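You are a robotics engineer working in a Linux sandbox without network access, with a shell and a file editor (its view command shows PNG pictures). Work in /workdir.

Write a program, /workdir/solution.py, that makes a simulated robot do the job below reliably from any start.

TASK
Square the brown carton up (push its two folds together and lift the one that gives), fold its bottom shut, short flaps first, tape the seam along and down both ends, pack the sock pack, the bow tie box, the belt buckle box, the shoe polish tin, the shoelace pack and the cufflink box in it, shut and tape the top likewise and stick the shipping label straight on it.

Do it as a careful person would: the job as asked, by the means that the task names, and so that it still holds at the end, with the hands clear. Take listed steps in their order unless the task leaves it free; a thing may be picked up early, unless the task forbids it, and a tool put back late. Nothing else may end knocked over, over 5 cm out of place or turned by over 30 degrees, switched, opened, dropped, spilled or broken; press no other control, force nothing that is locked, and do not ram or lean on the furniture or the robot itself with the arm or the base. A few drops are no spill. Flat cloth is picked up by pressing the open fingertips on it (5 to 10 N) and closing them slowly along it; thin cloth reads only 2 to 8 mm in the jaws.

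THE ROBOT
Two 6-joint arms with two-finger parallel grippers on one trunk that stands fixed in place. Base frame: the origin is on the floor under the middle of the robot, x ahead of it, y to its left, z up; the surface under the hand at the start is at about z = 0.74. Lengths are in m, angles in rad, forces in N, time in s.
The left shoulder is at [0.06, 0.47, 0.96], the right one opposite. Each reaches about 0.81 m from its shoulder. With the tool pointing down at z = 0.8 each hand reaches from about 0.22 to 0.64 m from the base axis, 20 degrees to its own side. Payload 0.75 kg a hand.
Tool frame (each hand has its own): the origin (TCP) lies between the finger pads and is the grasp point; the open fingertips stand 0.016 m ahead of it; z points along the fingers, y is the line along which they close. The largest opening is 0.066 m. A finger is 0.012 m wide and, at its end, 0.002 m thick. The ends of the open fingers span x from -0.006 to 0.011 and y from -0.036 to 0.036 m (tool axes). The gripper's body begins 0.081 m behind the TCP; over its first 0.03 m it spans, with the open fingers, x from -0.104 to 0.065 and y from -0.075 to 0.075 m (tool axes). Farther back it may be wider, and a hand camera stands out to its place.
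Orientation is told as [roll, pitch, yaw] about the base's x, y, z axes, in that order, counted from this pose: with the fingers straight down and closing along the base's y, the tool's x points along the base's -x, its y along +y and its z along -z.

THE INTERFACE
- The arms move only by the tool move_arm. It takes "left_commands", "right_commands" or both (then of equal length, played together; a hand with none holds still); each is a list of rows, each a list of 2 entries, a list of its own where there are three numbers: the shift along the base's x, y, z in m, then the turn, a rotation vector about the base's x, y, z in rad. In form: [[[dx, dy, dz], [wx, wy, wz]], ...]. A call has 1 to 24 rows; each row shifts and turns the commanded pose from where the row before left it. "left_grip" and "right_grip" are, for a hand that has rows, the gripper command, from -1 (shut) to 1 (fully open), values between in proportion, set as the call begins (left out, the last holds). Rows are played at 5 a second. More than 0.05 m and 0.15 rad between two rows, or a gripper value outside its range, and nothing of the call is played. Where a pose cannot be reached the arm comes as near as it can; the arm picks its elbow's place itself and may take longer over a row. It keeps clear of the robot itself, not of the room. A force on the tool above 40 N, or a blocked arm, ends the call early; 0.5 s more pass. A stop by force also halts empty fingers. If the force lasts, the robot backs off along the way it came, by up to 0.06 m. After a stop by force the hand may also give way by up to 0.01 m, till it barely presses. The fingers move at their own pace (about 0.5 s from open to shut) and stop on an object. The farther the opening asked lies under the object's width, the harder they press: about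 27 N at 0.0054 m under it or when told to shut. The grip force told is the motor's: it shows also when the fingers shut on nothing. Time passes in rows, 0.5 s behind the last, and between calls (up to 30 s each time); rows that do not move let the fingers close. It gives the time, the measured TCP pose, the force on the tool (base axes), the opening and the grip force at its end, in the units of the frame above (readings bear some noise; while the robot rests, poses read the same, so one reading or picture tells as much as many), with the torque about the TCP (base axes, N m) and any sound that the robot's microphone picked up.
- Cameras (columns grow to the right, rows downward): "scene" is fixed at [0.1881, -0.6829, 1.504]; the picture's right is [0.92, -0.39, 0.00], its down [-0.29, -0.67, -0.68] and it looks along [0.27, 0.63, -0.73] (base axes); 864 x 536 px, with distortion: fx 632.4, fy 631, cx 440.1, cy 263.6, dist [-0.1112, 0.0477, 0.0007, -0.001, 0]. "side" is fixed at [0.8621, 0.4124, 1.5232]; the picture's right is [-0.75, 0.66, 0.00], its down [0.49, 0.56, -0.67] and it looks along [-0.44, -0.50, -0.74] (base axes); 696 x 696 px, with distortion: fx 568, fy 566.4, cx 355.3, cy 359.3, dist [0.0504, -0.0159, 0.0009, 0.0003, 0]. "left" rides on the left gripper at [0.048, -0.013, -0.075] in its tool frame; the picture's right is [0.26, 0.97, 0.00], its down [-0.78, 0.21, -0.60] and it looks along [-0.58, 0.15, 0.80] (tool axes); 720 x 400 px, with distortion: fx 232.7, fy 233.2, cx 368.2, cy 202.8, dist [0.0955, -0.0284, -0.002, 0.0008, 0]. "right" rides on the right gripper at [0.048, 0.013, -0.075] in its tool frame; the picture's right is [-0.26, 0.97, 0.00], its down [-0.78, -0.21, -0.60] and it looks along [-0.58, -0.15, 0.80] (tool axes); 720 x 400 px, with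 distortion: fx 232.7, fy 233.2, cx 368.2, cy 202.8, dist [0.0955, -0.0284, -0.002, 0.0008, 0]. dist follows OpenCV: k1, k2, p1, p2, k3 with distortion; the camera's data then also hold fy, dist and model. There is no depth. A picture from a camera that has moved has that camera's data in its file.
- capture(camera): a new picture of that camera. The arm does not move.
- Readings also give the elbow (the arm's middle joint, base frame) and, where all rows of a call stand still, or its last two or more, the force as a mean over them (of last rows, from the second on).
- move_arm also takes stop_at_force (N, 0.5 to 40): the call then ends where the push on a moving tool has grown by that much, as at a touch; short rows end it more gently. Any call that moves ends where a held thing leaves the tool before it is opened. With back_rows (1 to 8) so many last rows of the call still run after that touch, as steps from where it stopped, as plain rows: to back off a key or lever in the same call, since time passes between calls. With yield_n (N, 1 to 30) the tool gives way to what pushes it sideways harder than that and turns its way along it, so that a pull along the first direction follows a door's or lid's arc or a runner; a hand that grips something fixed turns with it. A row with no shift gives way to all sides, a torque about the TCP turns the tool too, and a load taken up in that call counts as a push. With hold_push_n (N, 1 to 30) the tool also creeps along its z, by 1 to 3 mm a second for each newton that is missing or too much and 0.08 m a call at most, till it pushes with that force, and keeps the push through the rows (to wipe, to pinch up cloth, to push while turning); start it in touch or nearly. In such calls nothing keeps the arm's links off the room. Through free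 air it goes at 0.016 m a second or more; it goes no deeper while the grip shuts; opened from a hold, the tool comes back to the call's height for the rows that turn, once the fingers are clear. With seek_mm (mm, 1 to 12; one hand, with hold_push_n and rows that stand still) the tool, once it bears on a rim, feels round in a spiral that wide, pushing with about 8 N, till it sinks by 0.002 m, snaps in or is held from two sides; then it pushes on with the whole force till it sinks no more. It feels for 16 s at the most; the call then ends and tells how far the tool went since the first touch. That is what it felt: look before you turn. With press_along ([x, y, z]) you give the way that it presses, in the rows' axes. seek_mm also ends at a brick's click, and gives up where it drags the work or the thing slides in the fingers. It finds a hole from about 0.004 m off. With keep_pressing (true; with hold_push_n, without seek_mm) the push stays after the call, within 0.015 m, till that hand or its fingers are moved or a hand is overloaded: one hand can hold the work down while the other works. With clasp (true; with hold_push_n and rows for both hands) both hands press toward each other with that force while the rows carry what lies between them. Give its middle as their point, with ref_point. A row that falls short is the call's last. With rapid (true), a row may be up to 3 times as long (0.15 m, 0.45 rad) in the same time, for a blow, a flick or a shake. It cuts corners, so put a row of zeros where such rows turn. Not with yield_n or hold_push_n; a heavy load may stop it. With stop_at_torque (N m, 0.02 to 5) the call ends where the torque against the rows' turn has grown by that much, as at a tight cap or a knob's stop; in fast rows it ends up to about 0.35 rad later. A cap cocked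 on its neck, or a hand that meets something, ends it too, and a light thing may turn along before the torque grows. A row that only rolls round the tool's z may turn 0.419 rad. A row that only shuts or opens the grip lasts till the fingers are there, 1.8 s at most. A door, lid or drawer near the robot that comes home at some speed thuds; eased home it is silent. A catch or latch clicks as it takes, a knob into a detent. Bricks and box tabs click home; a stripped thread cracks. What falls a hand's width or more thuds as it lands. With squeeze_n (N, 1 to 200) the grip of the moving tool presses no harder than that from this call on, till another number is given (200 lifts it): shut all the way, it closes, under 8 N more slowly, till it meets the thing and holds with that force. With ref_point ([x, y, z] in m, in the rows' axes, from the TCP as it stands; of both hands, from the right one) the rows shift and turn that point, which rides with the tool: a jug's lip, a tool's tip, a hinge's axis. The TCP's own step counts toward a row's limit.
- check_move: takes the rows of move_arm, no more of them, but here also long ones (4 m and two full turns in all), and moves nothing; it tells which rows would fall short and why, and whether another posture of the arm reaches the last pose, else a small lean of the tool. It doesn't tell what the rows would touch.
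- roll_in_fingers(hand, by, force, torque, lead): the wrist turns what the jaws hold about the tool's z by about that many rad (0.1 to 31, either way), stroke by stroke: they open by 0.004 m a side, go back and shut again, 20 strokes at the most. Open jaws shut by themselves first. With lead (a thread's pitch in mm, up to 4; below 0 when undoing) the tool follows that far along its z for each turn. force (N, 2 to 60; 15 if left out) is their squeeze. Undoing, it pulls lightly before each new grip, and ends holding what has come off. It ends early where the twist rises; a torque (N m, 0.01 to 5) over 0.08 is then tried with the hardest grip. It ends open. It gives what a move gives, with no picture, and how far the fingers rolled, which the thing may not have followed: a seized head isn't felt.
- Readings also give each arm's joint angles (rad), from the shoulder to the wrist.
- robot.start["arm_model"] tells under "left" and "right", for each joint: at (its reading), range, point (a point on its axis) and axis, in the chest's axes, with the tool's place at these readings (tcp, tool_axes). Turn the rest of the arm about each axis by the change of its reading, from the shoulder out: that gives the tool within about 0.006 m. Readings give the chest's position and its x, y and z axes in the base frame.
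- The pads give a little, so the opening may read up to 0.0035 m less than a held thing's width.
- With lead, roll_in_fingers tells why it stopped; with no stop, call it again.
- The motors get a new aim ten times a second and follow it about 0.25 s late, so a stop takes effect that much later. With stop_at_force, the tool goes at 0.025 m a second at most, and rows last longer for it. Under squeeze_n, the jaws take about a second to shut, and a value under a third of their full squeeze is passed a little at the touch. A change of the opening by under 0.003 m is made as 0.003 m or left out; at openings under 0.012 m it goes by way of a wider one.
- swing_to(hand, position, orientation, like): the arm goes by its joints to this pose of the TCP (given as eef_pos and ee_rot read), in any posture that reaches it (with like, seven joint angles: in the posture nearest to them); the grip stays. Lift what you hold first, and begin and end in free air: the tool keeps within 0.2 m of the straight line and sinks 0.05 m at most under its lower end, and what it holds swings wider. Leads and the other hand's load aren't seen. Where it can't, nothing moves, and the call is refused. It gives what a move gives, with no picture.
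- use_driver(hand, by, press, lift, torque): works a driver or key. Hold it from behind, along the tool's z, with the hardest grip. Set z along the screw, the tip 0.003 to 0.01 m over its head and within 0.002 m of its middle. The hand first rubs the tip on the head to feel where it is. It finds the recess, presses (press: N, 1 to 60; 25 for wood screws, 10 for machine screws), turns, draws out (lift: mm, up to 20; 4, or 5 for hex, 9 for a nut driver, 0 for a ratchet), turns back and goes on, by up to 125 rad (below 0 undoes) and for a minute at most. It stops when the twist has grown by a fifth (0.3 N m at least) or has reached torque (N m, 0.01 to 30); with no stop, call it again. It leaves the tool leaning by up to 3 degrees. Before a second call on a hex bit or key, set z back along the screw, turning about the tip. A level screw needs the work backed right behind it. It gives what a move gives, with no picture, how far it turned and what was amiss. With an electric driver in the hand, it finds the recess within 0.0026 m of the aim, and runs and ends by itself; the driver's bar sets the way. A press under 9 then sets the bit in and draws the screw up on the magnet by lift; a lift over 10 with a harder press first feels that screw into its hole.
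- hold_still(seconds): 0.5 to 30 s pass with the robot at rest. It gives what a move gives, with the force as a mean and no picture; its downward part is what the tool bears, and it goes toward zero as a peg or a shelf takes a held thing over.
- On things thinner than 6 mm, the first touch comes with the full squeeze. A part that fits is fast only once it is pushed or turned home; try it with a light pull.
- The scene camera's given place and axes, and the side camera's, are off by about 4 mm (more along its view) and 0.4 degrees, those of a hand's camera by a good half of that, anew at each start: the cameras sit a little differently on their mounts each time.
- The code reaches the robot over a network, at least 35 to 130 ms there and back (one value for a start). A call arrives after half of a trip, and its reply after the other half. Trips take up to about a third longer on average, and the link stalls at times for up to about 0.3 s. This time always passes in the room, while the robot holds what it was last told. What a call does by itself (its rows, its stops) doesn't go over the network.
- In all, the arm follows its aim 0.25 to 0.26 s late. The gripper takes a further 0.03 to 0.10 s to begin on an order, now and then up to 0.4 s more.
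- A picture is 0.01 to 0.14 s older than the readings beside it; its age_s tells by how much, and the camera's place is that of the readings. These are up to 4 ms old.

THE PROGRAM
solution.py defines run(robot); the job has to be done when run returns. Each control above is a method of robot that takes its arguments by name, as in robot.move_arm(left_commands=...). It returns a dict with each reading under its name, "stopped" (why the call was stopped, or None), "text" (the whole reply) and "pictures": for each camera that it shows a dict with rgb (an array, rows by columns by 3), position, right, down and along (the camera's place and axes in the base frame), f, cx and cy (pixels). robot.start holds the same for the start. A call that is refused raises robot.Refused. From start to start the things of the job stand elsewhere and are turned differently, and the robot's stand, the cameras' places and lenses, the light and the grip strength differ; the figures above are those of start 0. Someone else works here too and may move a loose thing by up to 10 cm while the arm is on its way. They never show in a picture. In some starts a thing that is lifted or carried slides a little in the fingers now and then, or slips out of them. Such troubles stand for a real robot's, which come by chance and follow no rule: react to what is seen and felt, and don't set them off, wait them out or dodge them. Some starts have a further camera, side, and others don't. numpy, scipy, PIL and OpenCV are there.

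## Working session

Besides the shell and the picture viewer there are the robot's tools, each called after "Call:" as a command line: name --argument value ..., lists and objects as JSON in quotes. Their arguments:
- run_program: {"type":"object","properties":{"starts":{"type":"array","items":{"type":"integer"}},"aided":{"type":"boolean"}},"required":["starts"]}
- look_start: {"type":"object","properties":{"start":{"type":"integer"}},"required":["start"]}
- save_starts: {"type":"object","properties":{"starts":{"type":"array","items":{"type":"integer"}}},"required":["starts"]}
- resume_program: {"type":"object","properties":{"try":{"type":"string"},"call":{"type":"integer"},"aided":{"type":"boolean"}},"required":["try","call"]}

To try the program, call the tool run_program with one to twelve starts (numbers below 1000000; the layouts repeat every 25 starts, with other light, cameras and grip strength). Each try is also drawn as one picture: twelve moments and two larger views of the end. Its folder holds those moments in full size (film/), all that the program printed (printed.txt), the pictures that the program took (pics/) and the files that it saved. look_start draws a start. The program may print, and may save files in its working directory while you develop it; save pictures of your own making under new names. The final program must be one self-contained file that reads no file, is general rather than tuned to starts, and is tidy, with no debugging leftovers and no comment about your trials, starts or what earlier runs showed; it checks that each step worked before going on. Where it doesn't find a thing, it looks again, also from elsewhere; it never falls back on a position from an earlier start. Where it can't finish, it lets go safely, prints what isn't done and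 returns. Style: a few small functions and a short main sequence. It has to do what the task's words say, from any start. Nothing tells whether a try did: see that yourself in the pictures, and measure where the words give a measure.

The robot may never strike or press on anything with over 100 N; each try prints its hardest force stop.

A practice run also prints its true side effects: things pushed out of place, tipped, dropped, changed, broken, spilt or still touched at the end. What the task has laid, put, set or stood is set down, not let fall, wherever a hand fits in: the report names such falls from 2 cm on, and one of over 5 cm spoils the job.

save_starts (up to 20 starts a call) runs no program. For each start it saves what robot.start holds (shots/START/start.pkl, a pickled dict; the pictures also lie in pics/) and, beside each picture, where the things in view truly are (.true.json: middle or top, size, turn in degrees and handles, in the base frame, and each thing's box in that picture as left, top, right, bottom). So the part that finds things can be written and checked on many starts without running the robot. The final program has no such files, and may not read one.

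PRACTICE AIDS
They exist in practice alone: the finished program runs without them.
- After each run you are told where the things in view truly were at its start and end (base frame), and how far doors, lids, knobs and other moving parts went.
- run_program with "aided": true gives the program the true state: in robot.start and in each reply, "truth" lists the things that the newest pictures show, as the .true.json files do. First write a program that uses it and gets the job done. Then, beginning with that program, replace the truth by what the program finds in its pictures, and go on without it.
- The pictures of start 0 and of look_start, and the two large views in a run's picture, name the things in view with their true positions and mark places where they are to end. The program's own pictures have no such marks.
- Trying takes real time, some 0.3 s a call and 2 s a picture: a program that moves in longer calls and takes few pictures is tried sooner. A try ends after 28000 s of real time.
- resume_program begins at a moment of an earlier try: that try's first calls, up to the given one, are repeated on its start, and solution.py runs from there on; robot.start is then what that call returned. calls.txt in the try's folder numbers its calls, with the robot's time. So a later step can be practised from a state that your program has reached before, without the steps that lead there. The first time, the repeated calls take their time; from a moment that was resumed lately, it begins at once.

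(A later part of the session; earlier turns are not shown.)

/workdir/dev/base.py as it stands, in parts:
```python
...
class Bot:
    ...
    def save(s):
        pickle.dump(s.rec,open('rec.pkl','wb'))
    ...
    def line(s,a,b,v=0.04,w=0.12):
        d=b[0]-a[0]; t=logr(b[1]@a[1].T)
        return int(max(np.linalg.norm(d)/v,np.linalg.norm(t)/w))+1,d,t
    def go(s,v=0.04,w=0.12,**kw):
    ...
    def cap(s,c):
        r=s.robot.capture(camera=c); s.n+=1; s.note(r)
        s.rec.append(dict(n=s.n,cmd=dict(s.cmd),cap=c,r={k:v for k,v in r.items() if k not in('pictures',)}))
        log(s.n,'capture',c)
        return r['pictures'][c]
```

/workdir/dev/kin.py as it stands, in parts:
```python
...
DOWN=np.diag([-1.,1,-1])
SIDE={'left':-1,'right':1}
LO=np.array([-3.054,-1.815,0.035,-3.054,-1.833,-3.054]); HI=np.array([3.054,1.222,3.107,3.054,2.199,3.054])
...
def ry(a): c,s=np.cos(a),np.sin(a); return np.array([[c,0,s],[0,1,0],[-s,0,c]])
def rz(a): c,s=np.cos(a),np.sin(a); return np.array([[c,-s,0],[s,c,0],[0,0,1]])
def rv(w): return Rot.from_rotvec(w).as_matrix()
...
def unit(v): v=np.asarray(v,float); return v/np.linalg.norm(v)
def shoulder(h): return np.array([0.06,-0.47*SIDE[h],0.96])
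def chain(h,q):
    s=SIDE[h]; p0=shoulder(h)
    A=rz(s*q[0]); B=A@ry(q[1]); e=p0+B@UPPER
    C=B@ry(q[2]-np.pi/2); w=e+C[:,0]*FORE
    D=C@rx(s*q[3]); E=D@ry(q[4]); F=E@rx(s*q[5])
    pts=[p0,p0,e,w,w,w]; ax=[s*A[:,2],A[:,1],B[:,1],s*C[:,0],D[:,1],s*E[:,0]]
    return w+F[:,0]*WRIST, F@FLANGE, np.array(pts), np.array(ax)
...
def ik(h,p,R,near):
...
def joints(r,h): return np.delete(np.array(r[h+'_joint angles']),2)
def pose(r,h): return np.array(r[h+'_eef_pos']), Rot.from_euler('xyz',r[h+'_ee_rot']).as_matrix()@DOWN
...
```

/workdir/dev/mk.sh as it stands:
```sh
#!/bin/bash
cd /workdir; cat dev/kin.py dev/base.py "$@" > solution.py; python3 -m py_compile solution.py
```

Call:
run_program --starts '[0]' --aided true

```text
start 0: the program ran to its end; ended at 24 s after 23 calls; force stops 1, the hardest at 40 N; side effects: none; picture: runs/004_start0/film.png
truly, at the start (base frame, m): brown carton middle [0.48, -0.085, 0.742], turned -90.0 degrees; sock pack middle [0.342, 0.129, 0.759], turned -67.0 degrees; brown carton inside top [0.433, -0.085, 0.828], turned -90.0 degrees; bow tie box middle [0.44, 0.12, 0.753], turned -92.0 degrees; belt buckle box middle [0.43, 0.212, 0.752], turned -29.0 degrees; shoe polish tin middle [0.523, 0.225, 0.751], turned -90.0 degrees; shoelace pack middle [0.51, 0.088, 0.75], turned 89.0 degrees; cufflink box middle [0.63, 0.07, 0.755], turned 119.0 degrees; shipping label middle [0.64, 0.175, 0.815], turned -90.0 degrees; brown carton front bottom flap middle [0.384, -0.085, 0.742], turned to 0.0 degrees (shut 90.0, open 0.0); brown carton left bottom flap middle [0.388, -0.05, 0.749], turned to 0.0 degrees (shut 90.0, open 0.0); small sail middle [0.405, 0.332, 0.779], turned -90.0 degrees; brown carton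 back bottom flap middle [0.384, -0.255, 0.752], turned to 0.0 degrees (shut 90.0, open 0.0); brown carton left wall middle [0.48, -0.05, 0.749], turned to 2.0 degrees (shut 90.0, open 0.0); brown carton right bottom flap middle [0.388, -0.29, 0.745], turned to -0.0 degrees (shut 90.0, open 0.0); small sail middle [0.405, 0.387, 0.779], turned -90.0 degrees
truly, at the end (base frame, m): brown carton middle [0.48, -0.085, 0.742], turned -90.0 degrees; sock pack middle [0.342, 0.129, 0.759], turned -67.0 degrees; brown carton inside top [0.433, -0.085, 0.828], turned -90.0 degrees; bow tie box middle [0.44, 0.12, 0.753], turned -92.0 degrees; belt buckle box middle [0.43, 0.212, 0.752], turned -29.0 degrees; shoe polish tin middle [0.523, 0.225, 0.751], turned -90.0 degrees; shoelace pack middle [0.51, 0.088, 0.75], turned 89.0 degrees; cufflink box middle [0.63, 0.07, 0.755], turned 119.0 degrees; shipping label middle [0.64, 0.175, 0.815], turned -90.0 degrees; blue tape gun middle [0.489, -0.493, 0.769], turned 5.0 degrees; brown carton right wall middle [0.48, -0.29, 0.745], turned to 2.0 degrees (shut 90.0, open 0.0); brown carton right bottom flap middle [0.388, -0.29, 0.745], turned to -0.0 degrees (shut 90.0, open 0.0); brown carton right top flap middle [0.573, -0.29, 0.745], turned to -0.0 degrees (shut 90.0, open 0.0); brown carton back wall middle [0.48, -0.255, 0.752], turned to 178.0 degrees (shut 90.0, open 0.0); brown carton back bottom flap middle [0.384, -0.255, 0.752], turned to 0.0 degrees (shut 90.0, open 0.0); brown carton back top flap middle [0.576, -0.255, 0.752], turned to 0.0 degrees (shut 90.0, open 0.0)
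truly, parts that move: brown carton front bottom flap turns from 90 (shut) to 0 (open) degrees: 0 at the start, 0 to 0 on the way, 0 at the end; brown carton left bottom flap turns from 90 (shut) to 0 (open) degrees: 0 at the start, 0 to 0 on the way, 0 at the end; brown carton back bottom flap turns from 90 (shut) to 0 (open) degrees: 0 at the start, 0 to 0 on the way, 0 at the end; brown carton left wall turns from 90 (shut) to 0 (open) degrees: 2 at the start, 2 to 2 on the way, 2 at the end; brown carton right bottom flap turns from 90 (shut) to 0 (open) degrees: -0 at the start, -0 to -0 on the way, -0 at the end; brown carton right top flap turns from 90 (shut) to 0 (open) degrees: -0 at the start, -0 to -0 on the way, -0 at the end; brown carton right wall turns from 90 (shut) to 0 (open) degrees: 2 at the start, 2 to 2 on the way, 2 at the end; brown carton back top flap turns from 90 (shut) to 0 (open) degrees: 0 at the start, 0 to 0 on the way, 0 at the end
/workdir/runs/004_start0 ['shots', 'solution.py', 'dev', 'v', '__pycache__', 'pics', 'start0', 'runs']
```

```bash
cd /workdir; cat > dev/mont.py <<'EOF'
#!/usr/bin/env python3
"""mont.py run pattern [scale] [cols] [crop x0,y0,x1,y1] [range a:b]"""
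import cv2, numpy as np, sys, glob, os
run=sys.argv[1]
if not os.path.isdir(run): run=sorted(glob.glob('/workdir/runs/%03d_*'%int(run)))[0] if int(run)>0 else sorted(glob.glob('/workdir/runs/*'),key=lambda s:int(os.path.basename(s).split('_')[0]))[-1]
pat=sys.argv[2]; sc=float(sys.argv[3]) if len(sys.argv)>3 else 0.6; cols=int(sys.argv[4]) if len(sys.argv)>4 else 3
crop=[int(x) for x in sys.argv[5].split(',')] if len(sys.argv)>5 and sys.argv[5]!='-' else None
fs=[]
for p in pat.split(','): fs+=sorted(glob.glob(run+'/'+p if '/' in p else run+'/pics/*'+p+'*.png'))
fs=[f for f in fs if not os.path.basename(f).startswith('000_')] or fs
if len(sys.argv)>6:
    if ':' in sys.argv[6]: fs=fs[slice(*[int(x) if x else None for x in sys.argv[6].split(':')])]
    else: fs=[fs[int(x)] for x in sys.argv[6].split(',')]
ims=[]
for f in fs:
    im=cv2.imread(f)
    if crop: im=im[crop[1]:crop[3],crop[0]:crop[2]]
    im=cv2.resize(im,None,fx=sc,fy=sc,interpolation=cv2.INTER_AREA if sc<1 else cv2.INTER_CUBIC)
    im=(255*(im/255.)**0.7).astype(np.uint8)
    cv2.putText(im,os.path.basename(f)[:-4],(3,14),0,0.5,(0,255,255),1); ims.append(im)
H=max(i.shape[0] for i in ims); W=max(i.shape[1] for i in ims)
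ims=[cv2.copyMakeBorder(i,0,H-i.shape[0],0,W-i.shape[1],0) for i in ims]
while len(ims)%cols: ims.append(np.zeros_like(ims[0]))
cv2.imwrite('/workdir/v/m.png',np.vstack([np.hstack(ims[k:k+cols]) for k in range(0,len(ims),cols)]))
print(run,len(fs))
EOF
chmod +x dev/mont.py; cat runs/004_start0/log.txt | cut -c1-250; dev/mont.py 4 right 1.0 3 130,0,620,400 1:10
```

```text
1 right cmd [ 0.55 -0.45  0.92] at [ 0.5432 -0.452   0.9201] rot err [ 0.016   0.012  -0.0031] F [-12.4, -0.9, -2.0] w 0.066 
2 right cmd [ 0.6  -0.5   0.83] at [ 0.591  -0.4979  0.8284] rot err [ 0.017   0.017  -0.0001] F [-14.0, 0.1, 1.0] w 0.066 
3 capture right
4 right cmd [ 0.63  -0.5    0.825] at [ 0.6219 -0.4997  0.8221] rot err [0.017  0.014  0.0009] F [-16.9, 0.9, 0.7] w 0.066 
5 capture right
6 right cmd [ 0.64  -0.49   0.825] at [ 0.6385 -0.4983  0.8803] rot err [ 0.0177 -0.239  -0.0032] F [-18.8, 1.0, 8.6] w 0.066 stopped in row 3 (right hand): the force on the tool passed its limit at 40 N (the readings are from after the stop); the co
    ['right hand out of reach, approached as far as the arm can: row 2 (row 2: joint 2 at its end (1 is at the shoulder); short by 0.003 m and 0.052 rad)', 'stops so far: 1, the hardest at 40 N', 'stopped in row 3 (right hand): the force on the tool 
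7 capture right
8 right cmd [ 0.63 -0.44  0.83] at [ 0.6212 -0.4426  0.7949] rot err [0.0047 0.0428 0.0003] F [21.1, -0.4, -3.5] w 0.066 
    ['stops so far: 1, the hardest at 40 N']
9 capture right
10 right cmd [ 0.63  -0.42   0.775] at [ 0.6241 -0.4217  0.7585] rot err [0.0069 0.0185 0.0051] F [-4.3, 0.1, 5.3] w 0.0658 
    ['stops so far: 1, the hardest at 40 N']
11 capture right
12 right cmd [ 0.63 -0.42  0.85] at [ 0.6177 -0.4219  0.8102] rot err [0.0045 0.0556 0.0044] F [-1.9, -0.3, -5.4] w 0.066 
    ['stops so far: 1, the hardest at 40 N']
13 capture right
14 right cmd [ 0.63 -0.56  0.85] at [ 0.6219 -0.5556  0.8274] rot err [-0.0067  0.0316 -0.0042] F [-20.2, 3.6, 0.7] w 0.066 
    ['stops so far: 1, the hardest at 40 N']
15 capture right
16 right cmd [ 0.63 -0.57  0.78] at [ 0.6245 -0.567   0.7621] rot err [-0.0059  0.0145 -0.006 ] F [3.8, -0.6, 2.0] w 0.066 
    ['stops so far: 1, the hardest at 40 N']
17 capture right
18 right cmd [ 0.63 -0.57  0.86] at [ 0.6199 -0.5668  0.8181] rot err [-0.0031  0.0544 -0.0042] F [-1.7, 0.2, -3.6] w 0.066 
    ['stops so far: 1, the hardest at 40 N']
19 capture right
20 right cmd [ 0.5  -0.6   0.84] at [ 0.4953 -0.5974  0.8154] rot err [-0.0026  0.0333 -0.0041] F [11.5, -2.7, -3.6] w 0.066 
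    ['stops so far: 1, the hardest at 40 N']
21 capture right
22 right cmd [ 0.45 -0.52  0.86] at [ 0.4435 -0.521   0.8373] rot err [-0.0078  0.0306 -0.0011] F [9.8, -2.3, -2.9] w 0.066 
    ['stops so far: 1, the hardest at 40 N']
23 capture right
/workdir/runs/004_start0 9
```

View /workdir/v/m.png

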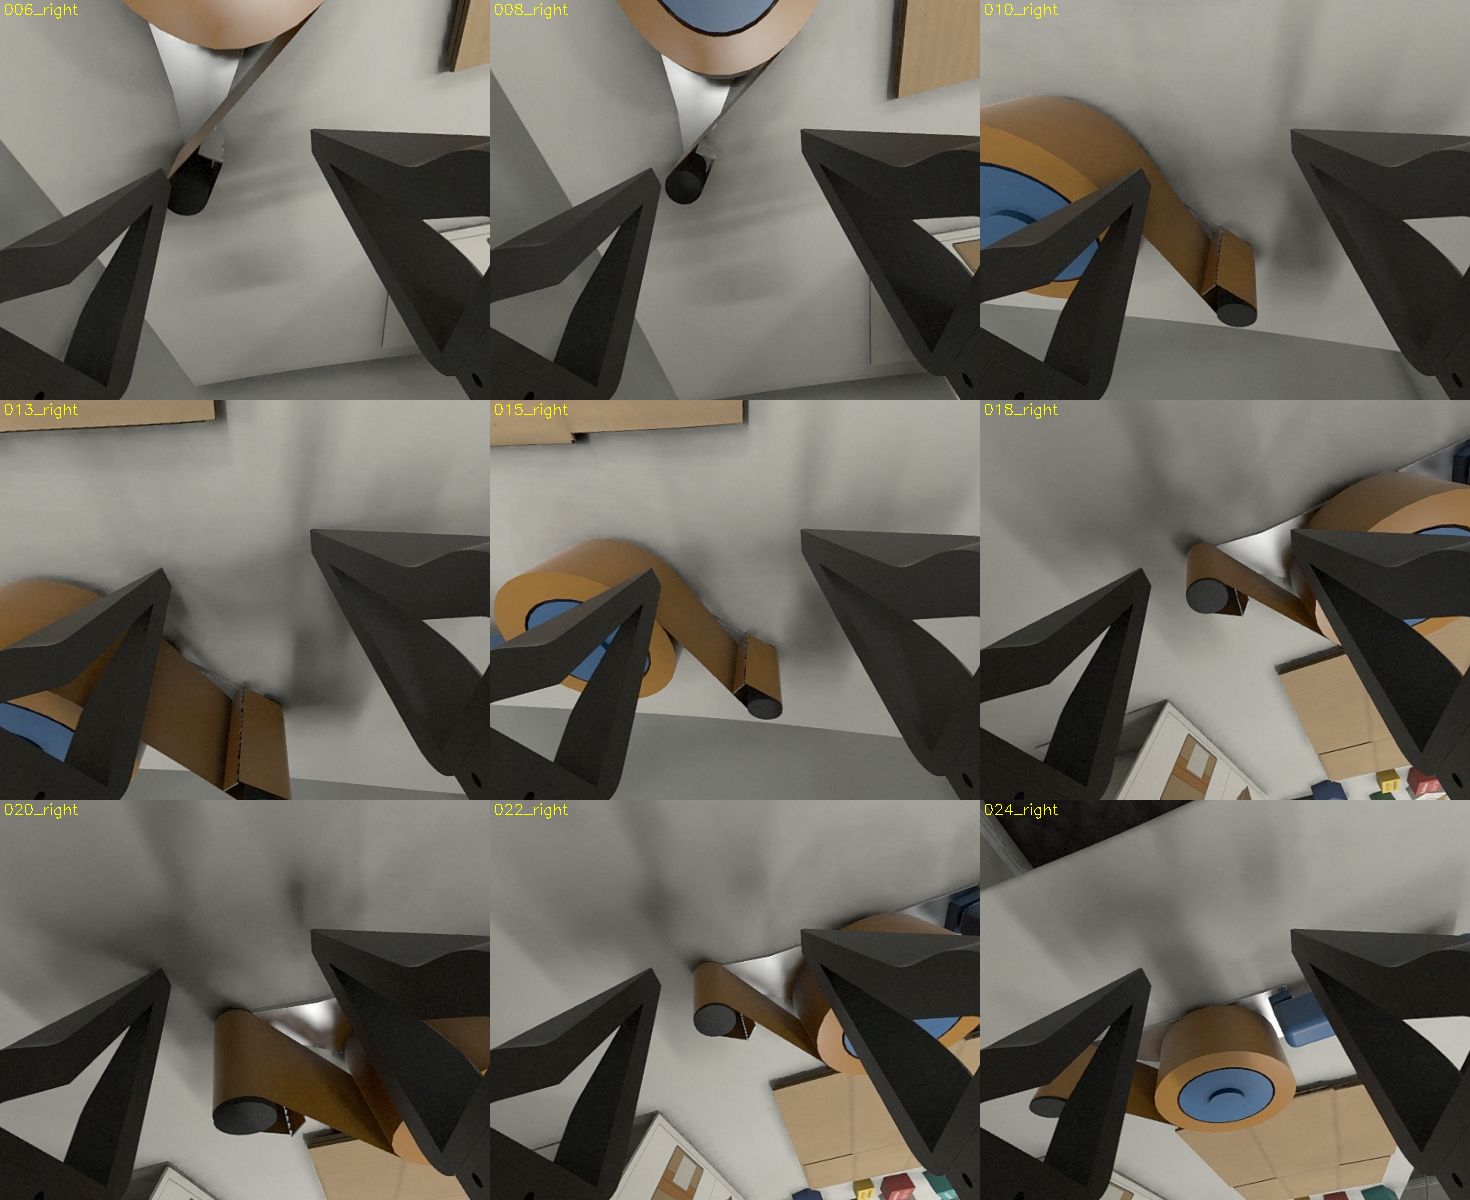

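```bash
cd /workdir; python3 -c "
import pickle
R=pickle.load(open('runs/004_start0/rec.pkl','rb'))
print(R[5]['r']['text'])
print([k for k in R[5]['r']])
"
cat > dev/cam.py <<'EOF'
import cv2
def Kmat(c): return np.array([[c['f'],0,c['cx']],[0,c.get('fy',c['f']),c['cy']],[0,0,1.]])
def caxes(c):
    U,_,V=np.linalg.svd(np.column_stack([c['right'],c['down'],c['along']])); return U@V
def project(c,P):
    X=(np.atleast_2d(P)-np.array(c['position']))@caxes(c)
    x,y=X[:,0]/X[:,2],X[:,1]/X[:,2]; k1,k2,p1,p2,k3=c.get('dist',[0]*5); r=x*x+y*y; g=1+k1*r+k2*r*r+k3*r**3
    return np.column_stack([c['f']*(x*g+2*p1*x*y+p2*(r+2*x*x))+c['cx'],c.get('fy',c['f'])*(y*g+p1*(r+2*y*y)+2*p2*x*y)+c['cy']])
def rays(c,uv):
    n=cv2.undistortPointsIter(np.array(uv,float).reshape(-1,1,2),Kmat(c),np.array(c.get('dist',[0]*5),float),None,None,(3,30,1e-8)).reshape(-1,2)
    return np.column_stack([n,np.ones(len(n))])@caxes(c).T
def onplane(c,uv,z):
    d=rays(c,uv); o=np.array(c['position']); return o+d*((z-o[2])/d[:,2:3])
def loadpic(f):
    import json
    c=json.load(open(f[:-4]+'.json')); c['rgb']=cv2.imread(f)[:,:,::-1].copy(); return c
def ortho(c,x0,x1,y0,y1,z,res=0.001):
    xs=np.arange(x1,x0,-res); ys=np.arange(y1,y0,-res); X,Y=np.meshgrid(xs,ys,indexing='ij')
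    uv=project(c,np.column_stack([X.ravel(),Y.ravel(),np.full(X.size,z)])).astype(np.float32).reshape(X.shape+(2,))
    return cv2.remap(c['rgb'],uv[...,0],uv[...,1],cv2.INTER_CUBIC)
EOF
cat > dev/t.py <<'EOF'
exec(open('/workdir/dev/kin.py').read()); exec(open('/workdir/dev/cam.py').read())
np.set_printoptions(precision=4,suppress=True,linewidth=200)
import glob,json,pickle
EOF
python3 -c "
exec(open('dev/t.py').read())
ims=[]
for f,z in [('shots/10/pics/000_scene.png',0.795),('shots/10/pics/000_scene.png',0.742),('shots/0/pics/000_side.png',0.795)]:
    c=loadpic(f)
    x0,x1,y0,y1=(0.25,0.6,-0.60,-0.42) if '10' in f else (0.32,0.67,-0.58,-0.40)
    im=ortho(c,x0,x1,y0,y1,z,0.0004)[:,:,::-1].copy()
    for x in np.arange(np.ceil(x0*50)/50,x1,0.02): v=int((x1-x)/0.0004); cv2.line(im,(0,v),(12,v),(0,255,255)); cv2.putText(im,'%.2f'%x,(14,v+4),0,0.4,(0,255,255))
    for y in np.arange(np.ceil(y0*50)/50,y1,0.02): u=int((y1-y)/0.0004); cv2.line(im,(u,0),(u,12),(0,255,255)); cv2.putText(im,'%.2f'%y,(u-18,24),0,0.35,(0,255,255))
    ims.append(im[:870,:448])
cv2.imwrite('v/m.png',np.hstack(ims))
"
```

```text
clock: 7.0
left_eef_pos: [0.3111, 0.1698, 1.0427]
left_ee_rot: [0.017, 0.014, -0.002]
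left_force: [-0.6, 0.2, -0.4]
left_moment: [-0.09, -0.04, 0.02]
left_width: 0.066
left_grip_force: 0.1
left_joint angles: [0.874, 0.124, 0.0, 1.473, 0.0, 1.567, 0.871]
left_elbow: [0.122, 0.3961, 1.2501]
right_eef_pos: [0.6385, -0.4983, 0.8803]
right_ee_rot: [0.018, 0.061, 0.0]
right_force: [-18.8, 1.0, 8.6]
right_moment: [0.02, 0.1, -0.01]
right_width: 0.066
right_grip_force: 0.1
right_joint angles: [-0.054, 1.089, 0.0, 0.368, 0.014, 1.745, -0.051]
right_elbow: [0.3531, -0.4859, 1.0459]
right hand out of reach, approached as far as the arm can: row 2 (row 2: joint 2 at its end (1 is at the shoulder); short by 0.003 m and 0.052 rad)
right joints allow a turn about the tool's z of: [2.967, -2.967]
chest position: [0.0001, -0.0, 0.96]
chest axes: [[1.0, 0.0, 0.0], [0.0, 1.0, 0.0], [0.0, 0.0, 1.0]]
stops so far: 1, the hardest at 40 N
stopped in row 3 (right hand): the force on the tool passed its limit at 40 N (the readings are from after the stop); the commanded pose is now the measured one
['stopped', 'text', 'clock', 'left_eef_pos', 'left_ee_rot', 'left_force', 'left_moment', 'left_width', 'left_grip_force', 'left_joint angles', 'left_elbow', 'right_eef_pos', 'right_ee_rot', 'right_force', 'right_moment', 'right_width', 'right_grip_force', 'right_joint angles', 'right_elbow', 'right hand out of reach, approached as far as the arm can', "right joints allow a turn about the tool's z of", 'chest position', 'chest axes', 'stops so far', 'stopped in row 3 (right hand)']
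```

View /workdir/v/m.png

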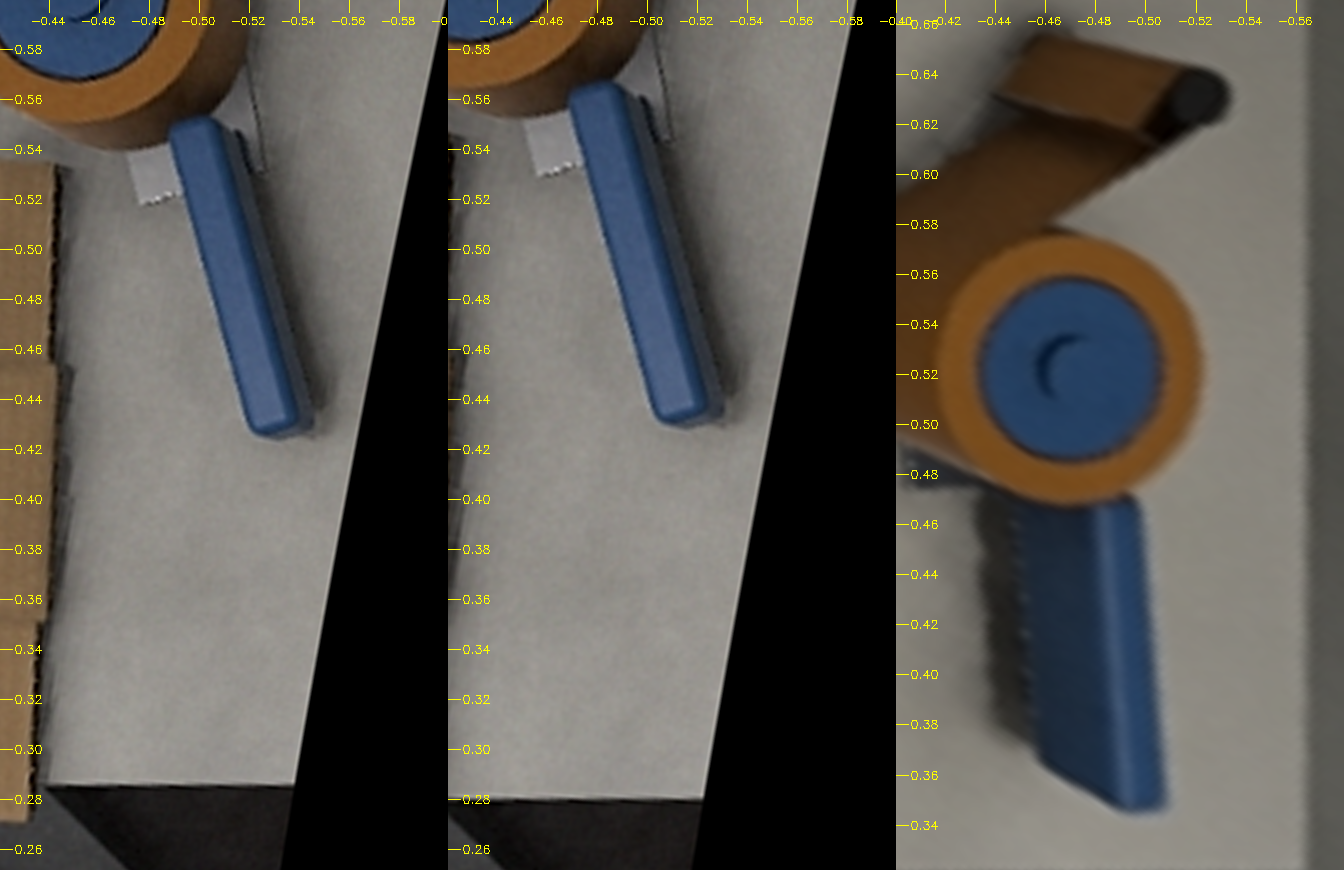

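```bash
cd /workdir; python3 -c "import mujoco" 2>&1 | tail -1; pip list 2>/dev/null | head -30; cat > dev/e2.py <<'EOF'
def run(robot):
    b=Bot(robot); rng=np.random.default_rng(1)
    for h in ('right','left'):
        s=SIDE[h]; done=0
        if h=='right': b.go(left=([0.3,0.4,1.05],DOWN))
        else: b.go(right=([0.3,-0.45,1.05],DOWN)); b.go(left=([0.35,0.2,1.0],DOWN))
        while done<16:
            p=np.array([rng.uniform(0.3,0.5),rng.uniform(-0.38,0.05) if h=='right' else rng.uniform(-0.15,0.15),rng.uniform(0.88,1.0)])
            head=np.arctan2(*(p-shoulder(h))[1::-1])
            R=rz(head+rng.uniform(-0.7,0.7))@ry(-rng.uniform(0,1.0))@DOWN@rz(rng.uniform(-1.5,1.5))
            q=joints(b.r,h); ok=True; a=b.cmd[h]; _,d,t=b.line(a,(p,R))
            for k in range(1,21):
                q2=ik(h,a[0]+d*k/20,rv(t*k/20)@a[1],q)
                if q2 is None or (q2<LO+0.1).any() or (q2>HI-0.1).any() or q2[2]<0.6 or abs(q2[4])<0.25: ok=False;break
                q=q2
            look=R@np.array([-0.58,0,0.8]); c=p+R@np.array([0.048,0,-0.075])
            if not ok or look@unit(np.array([0.48,-0.13,0.75])-c)<0.85: continue
            b.go(**{h:(p,R)}); b.cap(h); done+=1
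            if done%4==0: b.cap('side')
            for k in range(2):
                p=p+rng.normal(size=3)*0.006*(k+1); R=rv(rng.normal(size=3)*0.02)@R
                b.go(**{h:(p,R)})
    b.save()
EOF
dev/mk.sh dev/e2.py
```

```text
(no output)
```

Call:
run_program --starts '[0,11]' --aided true

```text
start 0: the program ran to its end; ended at 153 s after 139 calls; force stops 0; side effects: none; picture: runs/005_start0/film.png
truly, at the start (base frame, m): brown carton middle [0.48, -0.085, 0.742], turned -90.0 degrees; sock pack middle [0.342, 0.129, 0.759], turned -67.0 degrees; brown carton inside top [0.433, -0.085, 0.828], turned -90.0 degrees; bow tie box middle [0.44, 0.12, 0.753], turned -92.0 degrees; belt buckle box middle [0.43, 0.212, 0.752], turned -29.0 degrees; shoe polish tin middle [0.523, 0.225, 0.751], turned -90.0 degrees; shoelace pack middle [0.51, 0.088, 0.75], turned 89.0 degrees; cufflink box middle [0.63, 0.07, 0.755], turned 119.0 degrees; shipping label middle [0.64, 0.175, 0.815], turned -90.0 degrees; brown carton front bottom flap middle [0.384, -0.085, 0.742], turned to 0.0 degrees (shut 90.0, open 0.0); brown carton left bottom flap middle [0.388, -0.05, 0.749], turned to 0.0 degrees (shut 90.0, open 0.0); small sail middle [0.405, 0.332, 0.779], turned -90.0 degrees; brown carton back bottom flap middle [0.384, -0.255, 0.752], turned to 0.0 degrees (shut 90.0, open 0.0); brown carton left wall middle [0.48, -0.05, 0.749], turned to 2.0 degrees (shut 90.0, open 0.0); brown carton right bottom flap middle [0.388, -0.29, 0.745], turned to -0.0 degrees (shut 90.0, open 0.0); small sail middle [0.405, 0.387, 0.779], turned -90.0 degrees
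truly, at the end (base frame, m): brown carton middle [0.48, -0.085, 0.742], turned -90.0 degrees; sock pack middle [0.342, 0.129, 0.759], turned -67.0 degrees; brown carton inside top [0.433, -0.085, 0.828], turned -90.0 degrees; bow tie box middle [0.44, 0.12, 0.753], turned -92.0 degrees; belt buckle box middle [0.43, 0.212, 0.752], turned -29.0 degrees; shoe polish tin middle [0.523, 0.225, 0.751], turned -90.0 degrees; shoelace pack middle [0.51, 0.088, 0.75], turned 89.0 degrees; cufflink box middle [0.63, 0.07, 0.755], turned 119.0 degrees; shipping label middle [0.64, 0.175, 0.815], turned -90.0 degrees; brown carton left bottom flap middle [0.388, -0.05, 0.749], turned to 0.0 degrees (shut 90.0, open 0.0); small sail middle [0.405, 0.332, 0.779], turned -90.0 degrees; brown carton front bottom flap middle [0.384, -0.085, 0.742], turned to 0.0 degrees (shut 90.0, open 0.0); brown carton left wall middle [0.48, -0.05, 0.749], turned to 2.0 degrees (shut 90.0, open 0.0); small sail middle [0.405, 0.387, 0.779], turned -90.0 degrees; topmast middle [0.54, 0.305, 0.783], turned -70.0 degrees; sail stand middle [0.405, 0.385, 0.77], turned -90.0 degrees
truly, parts that move: brown carton front bottom flap turns from 90 (shut) to 0 (open) degrees: 0 at the start, 0 to 0 on the way, 0 at the end; brown carton left bottom flap turns from 90 (shut) to 0 (open) degrees: 0 at the start, 0 to 0 on the way, 0 at the end; brown carton back bottom flap turns from 90 (shut) to 0 (open) degrees: 0 at the start, 0 to 0 on the way, 0 at the end; brown carton left wall turns from 90 (shut) to 0 (open) degrees: 2 at the start, 2 to 2 on the way, 2 at the end; brown carton right bottom flap turns from 90 (shut) to 0 (open) degrees: -0 at the start, -0 to -0 on the way, -0 at the end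; brown carton left top flap turns from 90 (shut) to 0 (open) degrees: 0 at the start, 0 to 0 on the way, 0 at the end; brown carton front top flap turns from 90 (shut) to 0 (open) degrees: 0 at the start, 0 to 0 on the way, 0 at the end; brown carton back wall turns from 90 (shut) to 0 (open) degrees: 178 at the start, 178 to 178 on the way, 178 at the end

start 11: the program ran to its end; ended at 157 s after 139 calls; force stops 0; side effects: none; picture: runs/005_start11/film.png
truly, at the start (base frame, m): brown carton middle [0.48, -0.085, 0.742], turned -90.0 degrees; sock pack middle [0.356, 0.097, 0.759], turned 85.0 degrees; brown carton inside top [0.433, -0.085, 0.828], turned -90.0 degrees; bow tie box middle [0.44, 0.12, 0.753], turned -92.0 degrees; belt buckle box middle [0.44, 0.227, 0.752], turned -87.0 degrees; shoe polish tin middle [0.507, 0.178, 0.751], turned -87.0 degrees; shoelace pack middle [0.61, 0.275, 0.75], turned 0.0 degrees; cufflink box middle [0.318, 0.214, 0.755], turned 92.0 degrees; shipping label middle [0.64, 0.175, 0.815], turned -90.0 degrees; small sail middle [0.405, 0.332, 0.779], turned -90.0 degrees; small sail middle [0.405, 0.387, 0.779], turned -90.0 degrees; topmast middle [0.54, 0.305, 0.783], turned -70.0 degrees; sail stand middle [0.405, 0.385, 0.77], turned -90.0 degrees; small sail middle [0.405, 0.442, 0.779], turned -90.0 degrees; topmast middle [0.54, 0.365, 0.783], turned -80.0 degrees; brown carton left bottom flap middle [0.388, -0.05, 0.749], turned to 0.0 degrees (shut 90.0, open 0.0)
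truly, at the end (base frame, m): brown carton middle [0.48, -0.085, 0.742], turned -90.0 degrees; sock pack middle [0.356, 0.097, 0.759], turned 85.0 degrees; brown carton inside top [0.433, -0.085, 0.828], turned -90.0 degrees; bow tie box middle [0.44, 0.12, 0.753], turned -92.0 degrees; belt buckle box middle [0.44, 0.227, 0.752], turned -87.0 degrees; shoe polish tin middle [0.507, 0.178, 0.751], turned -87.0 degrees; shoelace pack middle [0.61, 0.275, 0.75], turned 0.0 degrees; cufflink box middle [0.318, 0.214, 0.755], turned 92.0 degrees; shipping label middle [0.64, 0.175, 0.815], turned -90.0 degrees; brown carton left bottom flap middle [0.388, -0.05, 0.749], turned to 0.0 degrees (shut 90.0, open 0.0); small sail middle [0.405, 0.332, 0.779], turned -90.0 degrees; brown carton front bottom flap middle [0.384, -0.085, 0.742], turned to 0.0 degrees (shut 90.0, open 0.0); brown carton left wall middle [0.48, -0.05, 0.749], turned to 2.0 degrees (shut 90.0, open 0.0); small sail middle [0.405, 0.387, 0.779], turned -90.0 degrees; topmast middle [0.54, 0.305, 0.783], turned -70.0 degrees; sail stand middle [0.405, 0.385, 0.77], turned -90.0 degrees
truly, parts that move: brown carton left bottom flap turns from 90 (shut) to 0 (open) degrees: 0 at the start, 0 to 0 on the way, 0 at the end; brown carton front bottom flap turns from 90 (shut) to 0 (open) degrees: 0 at the start, 0 to 0 on the way, 0 at the end; brown carton left wall turns from 90 (shut) to 0 (open) degrees: 2 at the start, 2 to 2 on the way, 2 at the end; brown carton left top flap turns from 90 (shut) to 0 (open) degrees: 0 at the start, 0 to 0 on the way, 0 at the end; brown carton front top flap turns from 90 (shut) to 0 (open) degrees: 0 at the start, 0 to 0 on the way, 0 at the end; brown carton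 back wall turns from 90 (shut) to 0 (open) degrees: 178 at the start, 178 to 178 on the way, 178 at the end; brown carton back top flap turns from 90 (shut) to 0 (open) degrees: 0 at the start, 0 to 0 on the way, 0 at the end; brown carton back bottom flap turns from 90 (shut) to 0 (open) degrees: 0 at the start, 0 to 0 on the way, 0 at the end
```

```bash
cd /workdir; ls runs
```

```text
003_start0
004_start0
005_start0
005_start11
```

```bash
cd /workdir; cat > dev/a1.py <<'EOF'
exec(open('/workdir/dev/t.py').read())
try:
    import matplotlib; print('mpl')
except Exception as e: print(e)
for run in ('005_start0','005_start11'):
  R=pickle.load(open(f'runs/{run}/rec.pkl','rb'))
  for h in SIDE:
    E=[];T=[];D=[];Q=[];prev=None
    for a in R:
        if 'cap' in a: continue
        r=a['r']; q=ik(h,*pose(r,h),joints(r,h)); qc=ik(h,*a['cmd'][h],q)
        if prev is not None and np.abs(qc-prev[0]).max()>1e-5:
            p,_,pts,ax=chain(h,q); F=np.array(r[h+'_force']); M=np.array(r[h+'_moment'])
            tau=np.array([ax[j]@(np.cross(p-pts[j],F)+M) for j in range(6)])
            E.append(q-qc);T.append(tau);D.append(q-prev[1]);Q.append(q)
        prev=(qc,q)
    E,T,D,Q=map(np.array,(E,T,D,Q))
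    print(run,h,len(E))
    for j in range(6):
        A=np.column_stack([T[:,j],np.ones(len(T))]); c=np.linalg.lstsq(A,E[:,j],rcond=None)[0]
        pos=D[:,j]>0.008; neg=D[:,j]<-0.008
        print(j,'kp %.1f off %.4f res %.4f'%(1/c[0],c[1],np.std(A@c-E[:,j])),'| err moving + %.4f±%.4f  - %.4f±%.4f'%(E[pos,j].mean(),E[pos,j].std(),E[neg,j].mean(),E[neg,j].std()))
EOF
python3 dev/a1.py; dev/mont.py runs/005_start0 side 1.0 4 100,0,600,420
```

```text
No module named 'matplotlib'
005_start0 left 49
0 kp 168.8 off -0.0053 res 0.0064 | err moving + -0.0105±0.0056  - -0.0009±0.0030
1 kp 4344.8 off 0.0162 res 0.0155 | err moving + 0.0037±0.0093  - 0.0263±0.0127
2 kp 342.4 off -0.0080 res 0.0149 | err moving + -0.0140±0.0167  - -0.0008±0.0156
3 kp -44.9 off 0.0205 res 0.0194 | err moving + 0.0122±0.0199  - 0.0270±0.0200
4 kp -805.5 off 0.0161 res 0.0205 | err moving + 0.0120±0.0212  - 0.0185±0.0183
5 kp 29.4 off -0.0192 res 0.0201 | err moving + -0.0247±0.0211  - -0.0142±0.0180
005_start0 right 49
0 kp 434.8 off -0.0052 res 0.0093 | err moving + -0.0099±0.0109  - -0.0009±0.0078
1 kp -364.0 off -0.0056 res 0.0132 | err moving + -0.0138±0.0111  - 0.0024±0.0115
2 kp 183.6 off 0.0018 res 0.0174 | err moving + -0.0114±0.0159  - 0.0229±0.0235
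3 kp -102.8 off 0.0117 res 0.0174 | err moving + 0.0073±0.0141  - 0.0169±0.0174
4 kp -305.7 off 0.0178 res 0.0206 | err moving + 0.0164±0.0207  - 0.0202±0.0253
5 kp 46.2 off -0.0135 res 0.0181 | err moving + -0.0179±0.0236  - -0.0111±0.0158
005_start11 left 49
0 kp 196.2 off -0.0056 res 0.0065 | err moving + -0.0099±0.0060  - -0.0008±0.0046
1 kp 551.1 off 0.0158 res 0.0155 | err moving + 0.0034±0.0080  - 0.0265±0.0135
2 kp 399.8 off -0.0104 res 0.0160 | err moving + -0.0159±0.0177  - -0.0049±0.0152
3 kp -53.1 off 0.0217 res 0.0225 | err moving + 0.0152±0.0254  - 0.0264±0.0227
4 kp -1037.2 off 0.0149 res 0.0222 | err moving + 0.0122±0.0226  - 0.0163±0.0199
5 kp 19.9 off -0.0210 res 0.0236 | err moving + -0.0282±0.0266  - -0.0147±0.0229
005_start11 right 49
0 kp 155.1 off -0.0087 res 0.0091 | err moving + -0.0124±0.0101  - -0.0043±0.0086
1 kp -1801.9 off -0.0084 res 0.0148 | err moving + -0.0170±0.0113  - -0.0002±0.0135
2 kp 167.9 off 0.0040 res 0.0202 | err moving + -0.0071±0.0202  - 0.0215±0.0253
3 kp -77.5 off 0.0157 res 0.0179 | err moving + 0.0089±0.0161  - 0.0216±0.0178
4 kp -241.0 off 0.0189 res 0.0222 | err moving + 0.0172±0.0220  - 0.0215±0.0264
5 kp 51.9 off -0.0178 res 0.0189 | err moving + -0.0239±0.0226  - -0.0153±0.0186
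runs/005_start0 8
```

View /workdir/v/m.png

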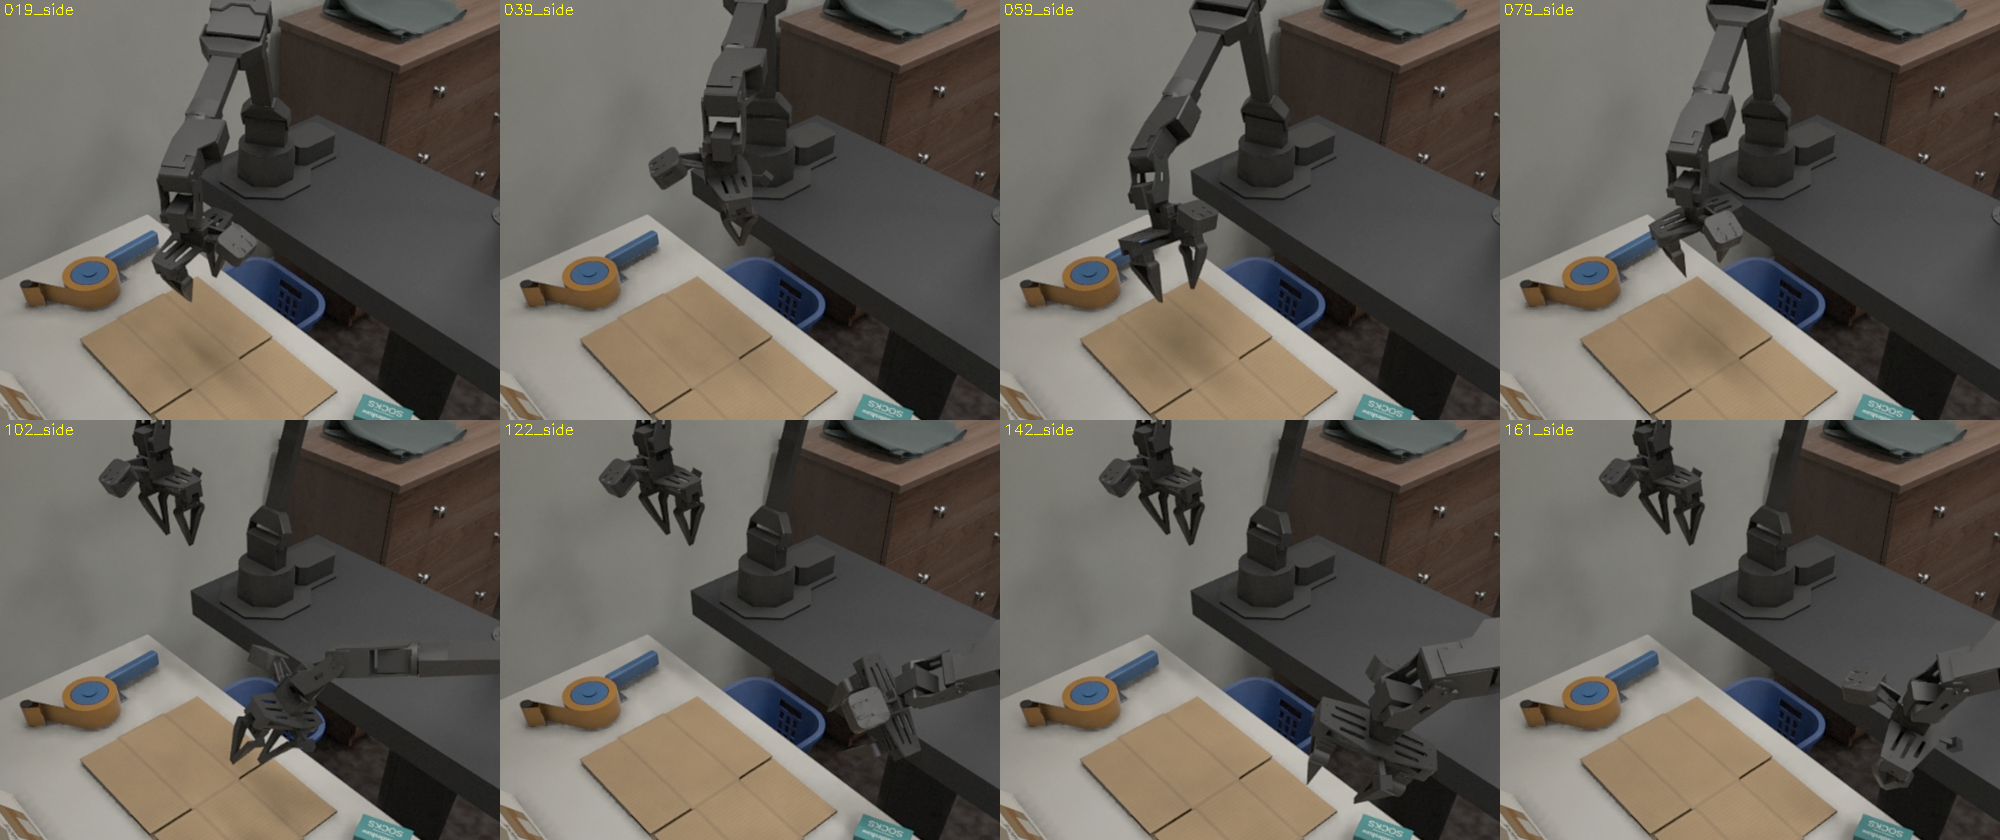

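```bash
cd /workdir; grep cmd runs/005_start0/log.txt | awk 'NR<=32' | sed 's/ w 0.06.*//' | cut -c1-150; python3 - <<'EOF'
exec(open('/workdir/dev/t.py').read())
R=pickle.load(open(f'runs/005_start0/rec.pkl','rb'))
for a in R:
    ex=[l for l in a['r']['text'].split('\n') if not l.startswith(('left_','right_','chest','clock','left joints allow','right joints allow','taken'))]
    if ex: print(a['n'],ex)
EOF
```

```text
1 left cmd [0.3  0.4  1.05] at [0.2998 0.3978 1.0547] rot err [-0.007  0.    -0.002] F [6.0, -2.3, 2.0]
2 right cmd [ 0.4923 -0.0683  0.9449] at [ 0.487  -0.0692  0.9414] rot err [-0.0189 -0.0049  0.0103] F [-15.2, -14.3, -3.4]
4 right cmd [ 0.4916 -0.0556  0.9383] at [ 0.4897 -0.0604  0.9335] rot err [-0.0219 -0.0022 -0.0083] F [-14.2, -15.3, -3.5]
5 right cmd [ 0.4996 -0.0618  0.9185] at [ 0.4957 -0.062   0.9069] rot err [-0.0275  0.0029  0.0102] F [14.4, 14.1, 1.8]
6 right cmd [ 0.3219 -0.2926  0.9141] at [ 0.3195 -0.2909  0.918 ] rot err [0.0058 0.0031 0.0042] F [5.1, 6.2, 0.2]
8 right cmd [ 0.3251 -0.295   0.9157] at [ 0.3221 -0.2945  0.9183] rot err [0.0018 0.0072 0.0109] F [4.2, 4.5, 0.0]
9 right cmd [ 0.3137 -0.295   0.9022] at [ 0.3126 -0.2973  0.9097] rot err [ 0.0125 -0.0038  0.0008] F [3.4, 1.6, 3.6]
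10 right cmd [ 0.493  -0.2073  0.9154] at [ 0.4843 -0.2114  0.9141] rot err [0.0054 0.0103 0.0012] F [-10.1, -5.1, -0.9]
12 right cmd [ 0.4876 -0.2096  0.9252] at [ 0.4825 -0.2159  0.9156] rot err [ 0.0006  0.0303 -0.0021] F [-2.8, -2.7, -3.4]
13 right cmd [ 0.4876 -0.1988  0.9224] at [ 0.4837 -0.2041  0.922 ] rot err [0.0134 0.0134 0.0006] F [-11.1, -6.9, -0.9]
14 right cmd [ 0.4496 -0.1896  0.9051] at [ 0.4485 -0.1924  0.904 ] rot err [-0.001   0.04   -0.0136] F [6.4, 4.4, 1.9]
17 right cmd [ 0.4669 -0.1843  0.8983] at [ 0.4605 -0.188   0.8981] rot err [-0.0067  0.0421  0.0048] F [-10.4, -7.4, -1.3]
18 right cmd [ 0.4689 -0.1898  0.913 ] at [ 0.4639 -0.1888  0.905 ] rot err [-0.0131  0.0529  0.0061] F [11.6, 9.1, -1.1]
19 right cmd [ 0.3445 -0.1383  0.9265] at [ 0.3444 -0.1405  0.9264] rot err [-0.004   0.0121  0.0042] F [7.7, 5.0, -2.1]
21 right cmd [ 0.3566 -0.1447  0.9288] at [ 0.3491 -0.1465  0.9251] rot err [-0.0041  0.0153  0.0088] F [-3.1, -3.1, -3.2]
22 right cmd [ 0.379  -0.1563  0.9252] at [ 0.3724 -0.1596  0.9257] rot err [0.0012 0.0095 0.0034] F [-7.3, -4.3, -0.4]
23 right cmd [ 0.4021 -0.3181  0.9661] at [ 0.3985 -0.3154  0.965 ] rot err [0.0028 0.0442 0.0025] F [5.7, 3.5, -0.7]
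25 right cmd [ 0.3989 -0.3257  0.9692] at [ 0.3969 -0.3227  0.9703] rot err [0.0065 0.0419 0.0032] F [8.6, 4.1, 1.2]
26 right cmd [ 0.4037 -0.3305  0.945 ] at [ 0.4018 -0.3292  0.9538] rot err [0.0046 0.0239 0.0135] F [2.1, 1.1, 2.9]
27 right cmd [ 0.3721 -0.3398  0.9519] at [ 0.3715 -0.3405  0.9552] rot err [0.0117 0.0272 0.0077] F [7.6, 2.7, 1.1]
29 right cmd [ 0.3624 -0.3289  0.9483] at [ 0.362  -0.3291  0.9539] rot err [0.0141 0.018  0.0052] F [4.9, 1.5, 0.7]
30 right cmd [ 0.3663 -0.333   0.9476] at [ 0.3638 -0.3316  0.9515] rot err [0.0112 0.0259 0.0103] F [7.9, 5.5, 1.5]
31 right cmd [ 0.3829 -0.1808  0.9861] at [ 0.3811 -0.1869  0.9888] rot err [-0.005  -0.0053  0.0041] F [-7.0, -6.6, -2.8]
34 right cmd [ 0.3866 -0.1914  0.98  ] at [ 0.3845 -0.1899  0.9785] rot err [-0.0055  0.0058  0.0006] F [9.3, 8.2, 0.9]
35 right cmd [ 0.386  -0.1806  0.969 ] at [ 0.3827 -0.1856  0.9707] rot err [-0.0066  0.0017  0.0043] F [-7.4, -7.9, -3.1]
36 right cmd [ 0.3699 -0.0553  0.8878] at [ 0.3669 -0.0617  0.8877] rot err [ 0.0022  0.0132 -0.0043] F [-6.1, -9.2, 0.4]
38 right cmd [ 0.3739 -0.0445  0.886 ] at [ 0.3705 -0.0508  0.886 ] rot err [0.0027 0.0075 0.0046] F [-5.9, -10.4, -1.0]
39 right cmd [ 0.3655 -0.0429  0.8825] at [ 0.3655 -0.0466  0.8798] rot err [-0.0038  0.0102  0.0024] F [5.3, 7.2, 0.6]
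40 right cmd [ 0.3534 -0.2582  0.9789] at [ 0.3548 -0.2563  0.9815] rot err [ 0.002  -0.0001  0.0026] F [7.1, 6.4, 0.9]
42 right cmd [ 0.3454 -0.2544  0.9788] at [ 0.3473 -0.2548  0.9808] rot err [0.0035 0.006  0.0089] F [8.3, 5.3, 0.5]
43 right cmd [ 0.3486 -0.2676  0.9859] at [ 0.3478 -0.2661  0.9875] rot err [0.0128 0.0099 0.004 ] F [5.9, 4.0, -0.3]
44 right cmd [ 0.4246 -0.1657  0.8844] at [ 0.4202 -0.1729  0.8852] rot err [ 0.0068  0.013  -0.0093] F [-7.6, -7.4, -0.4]
```

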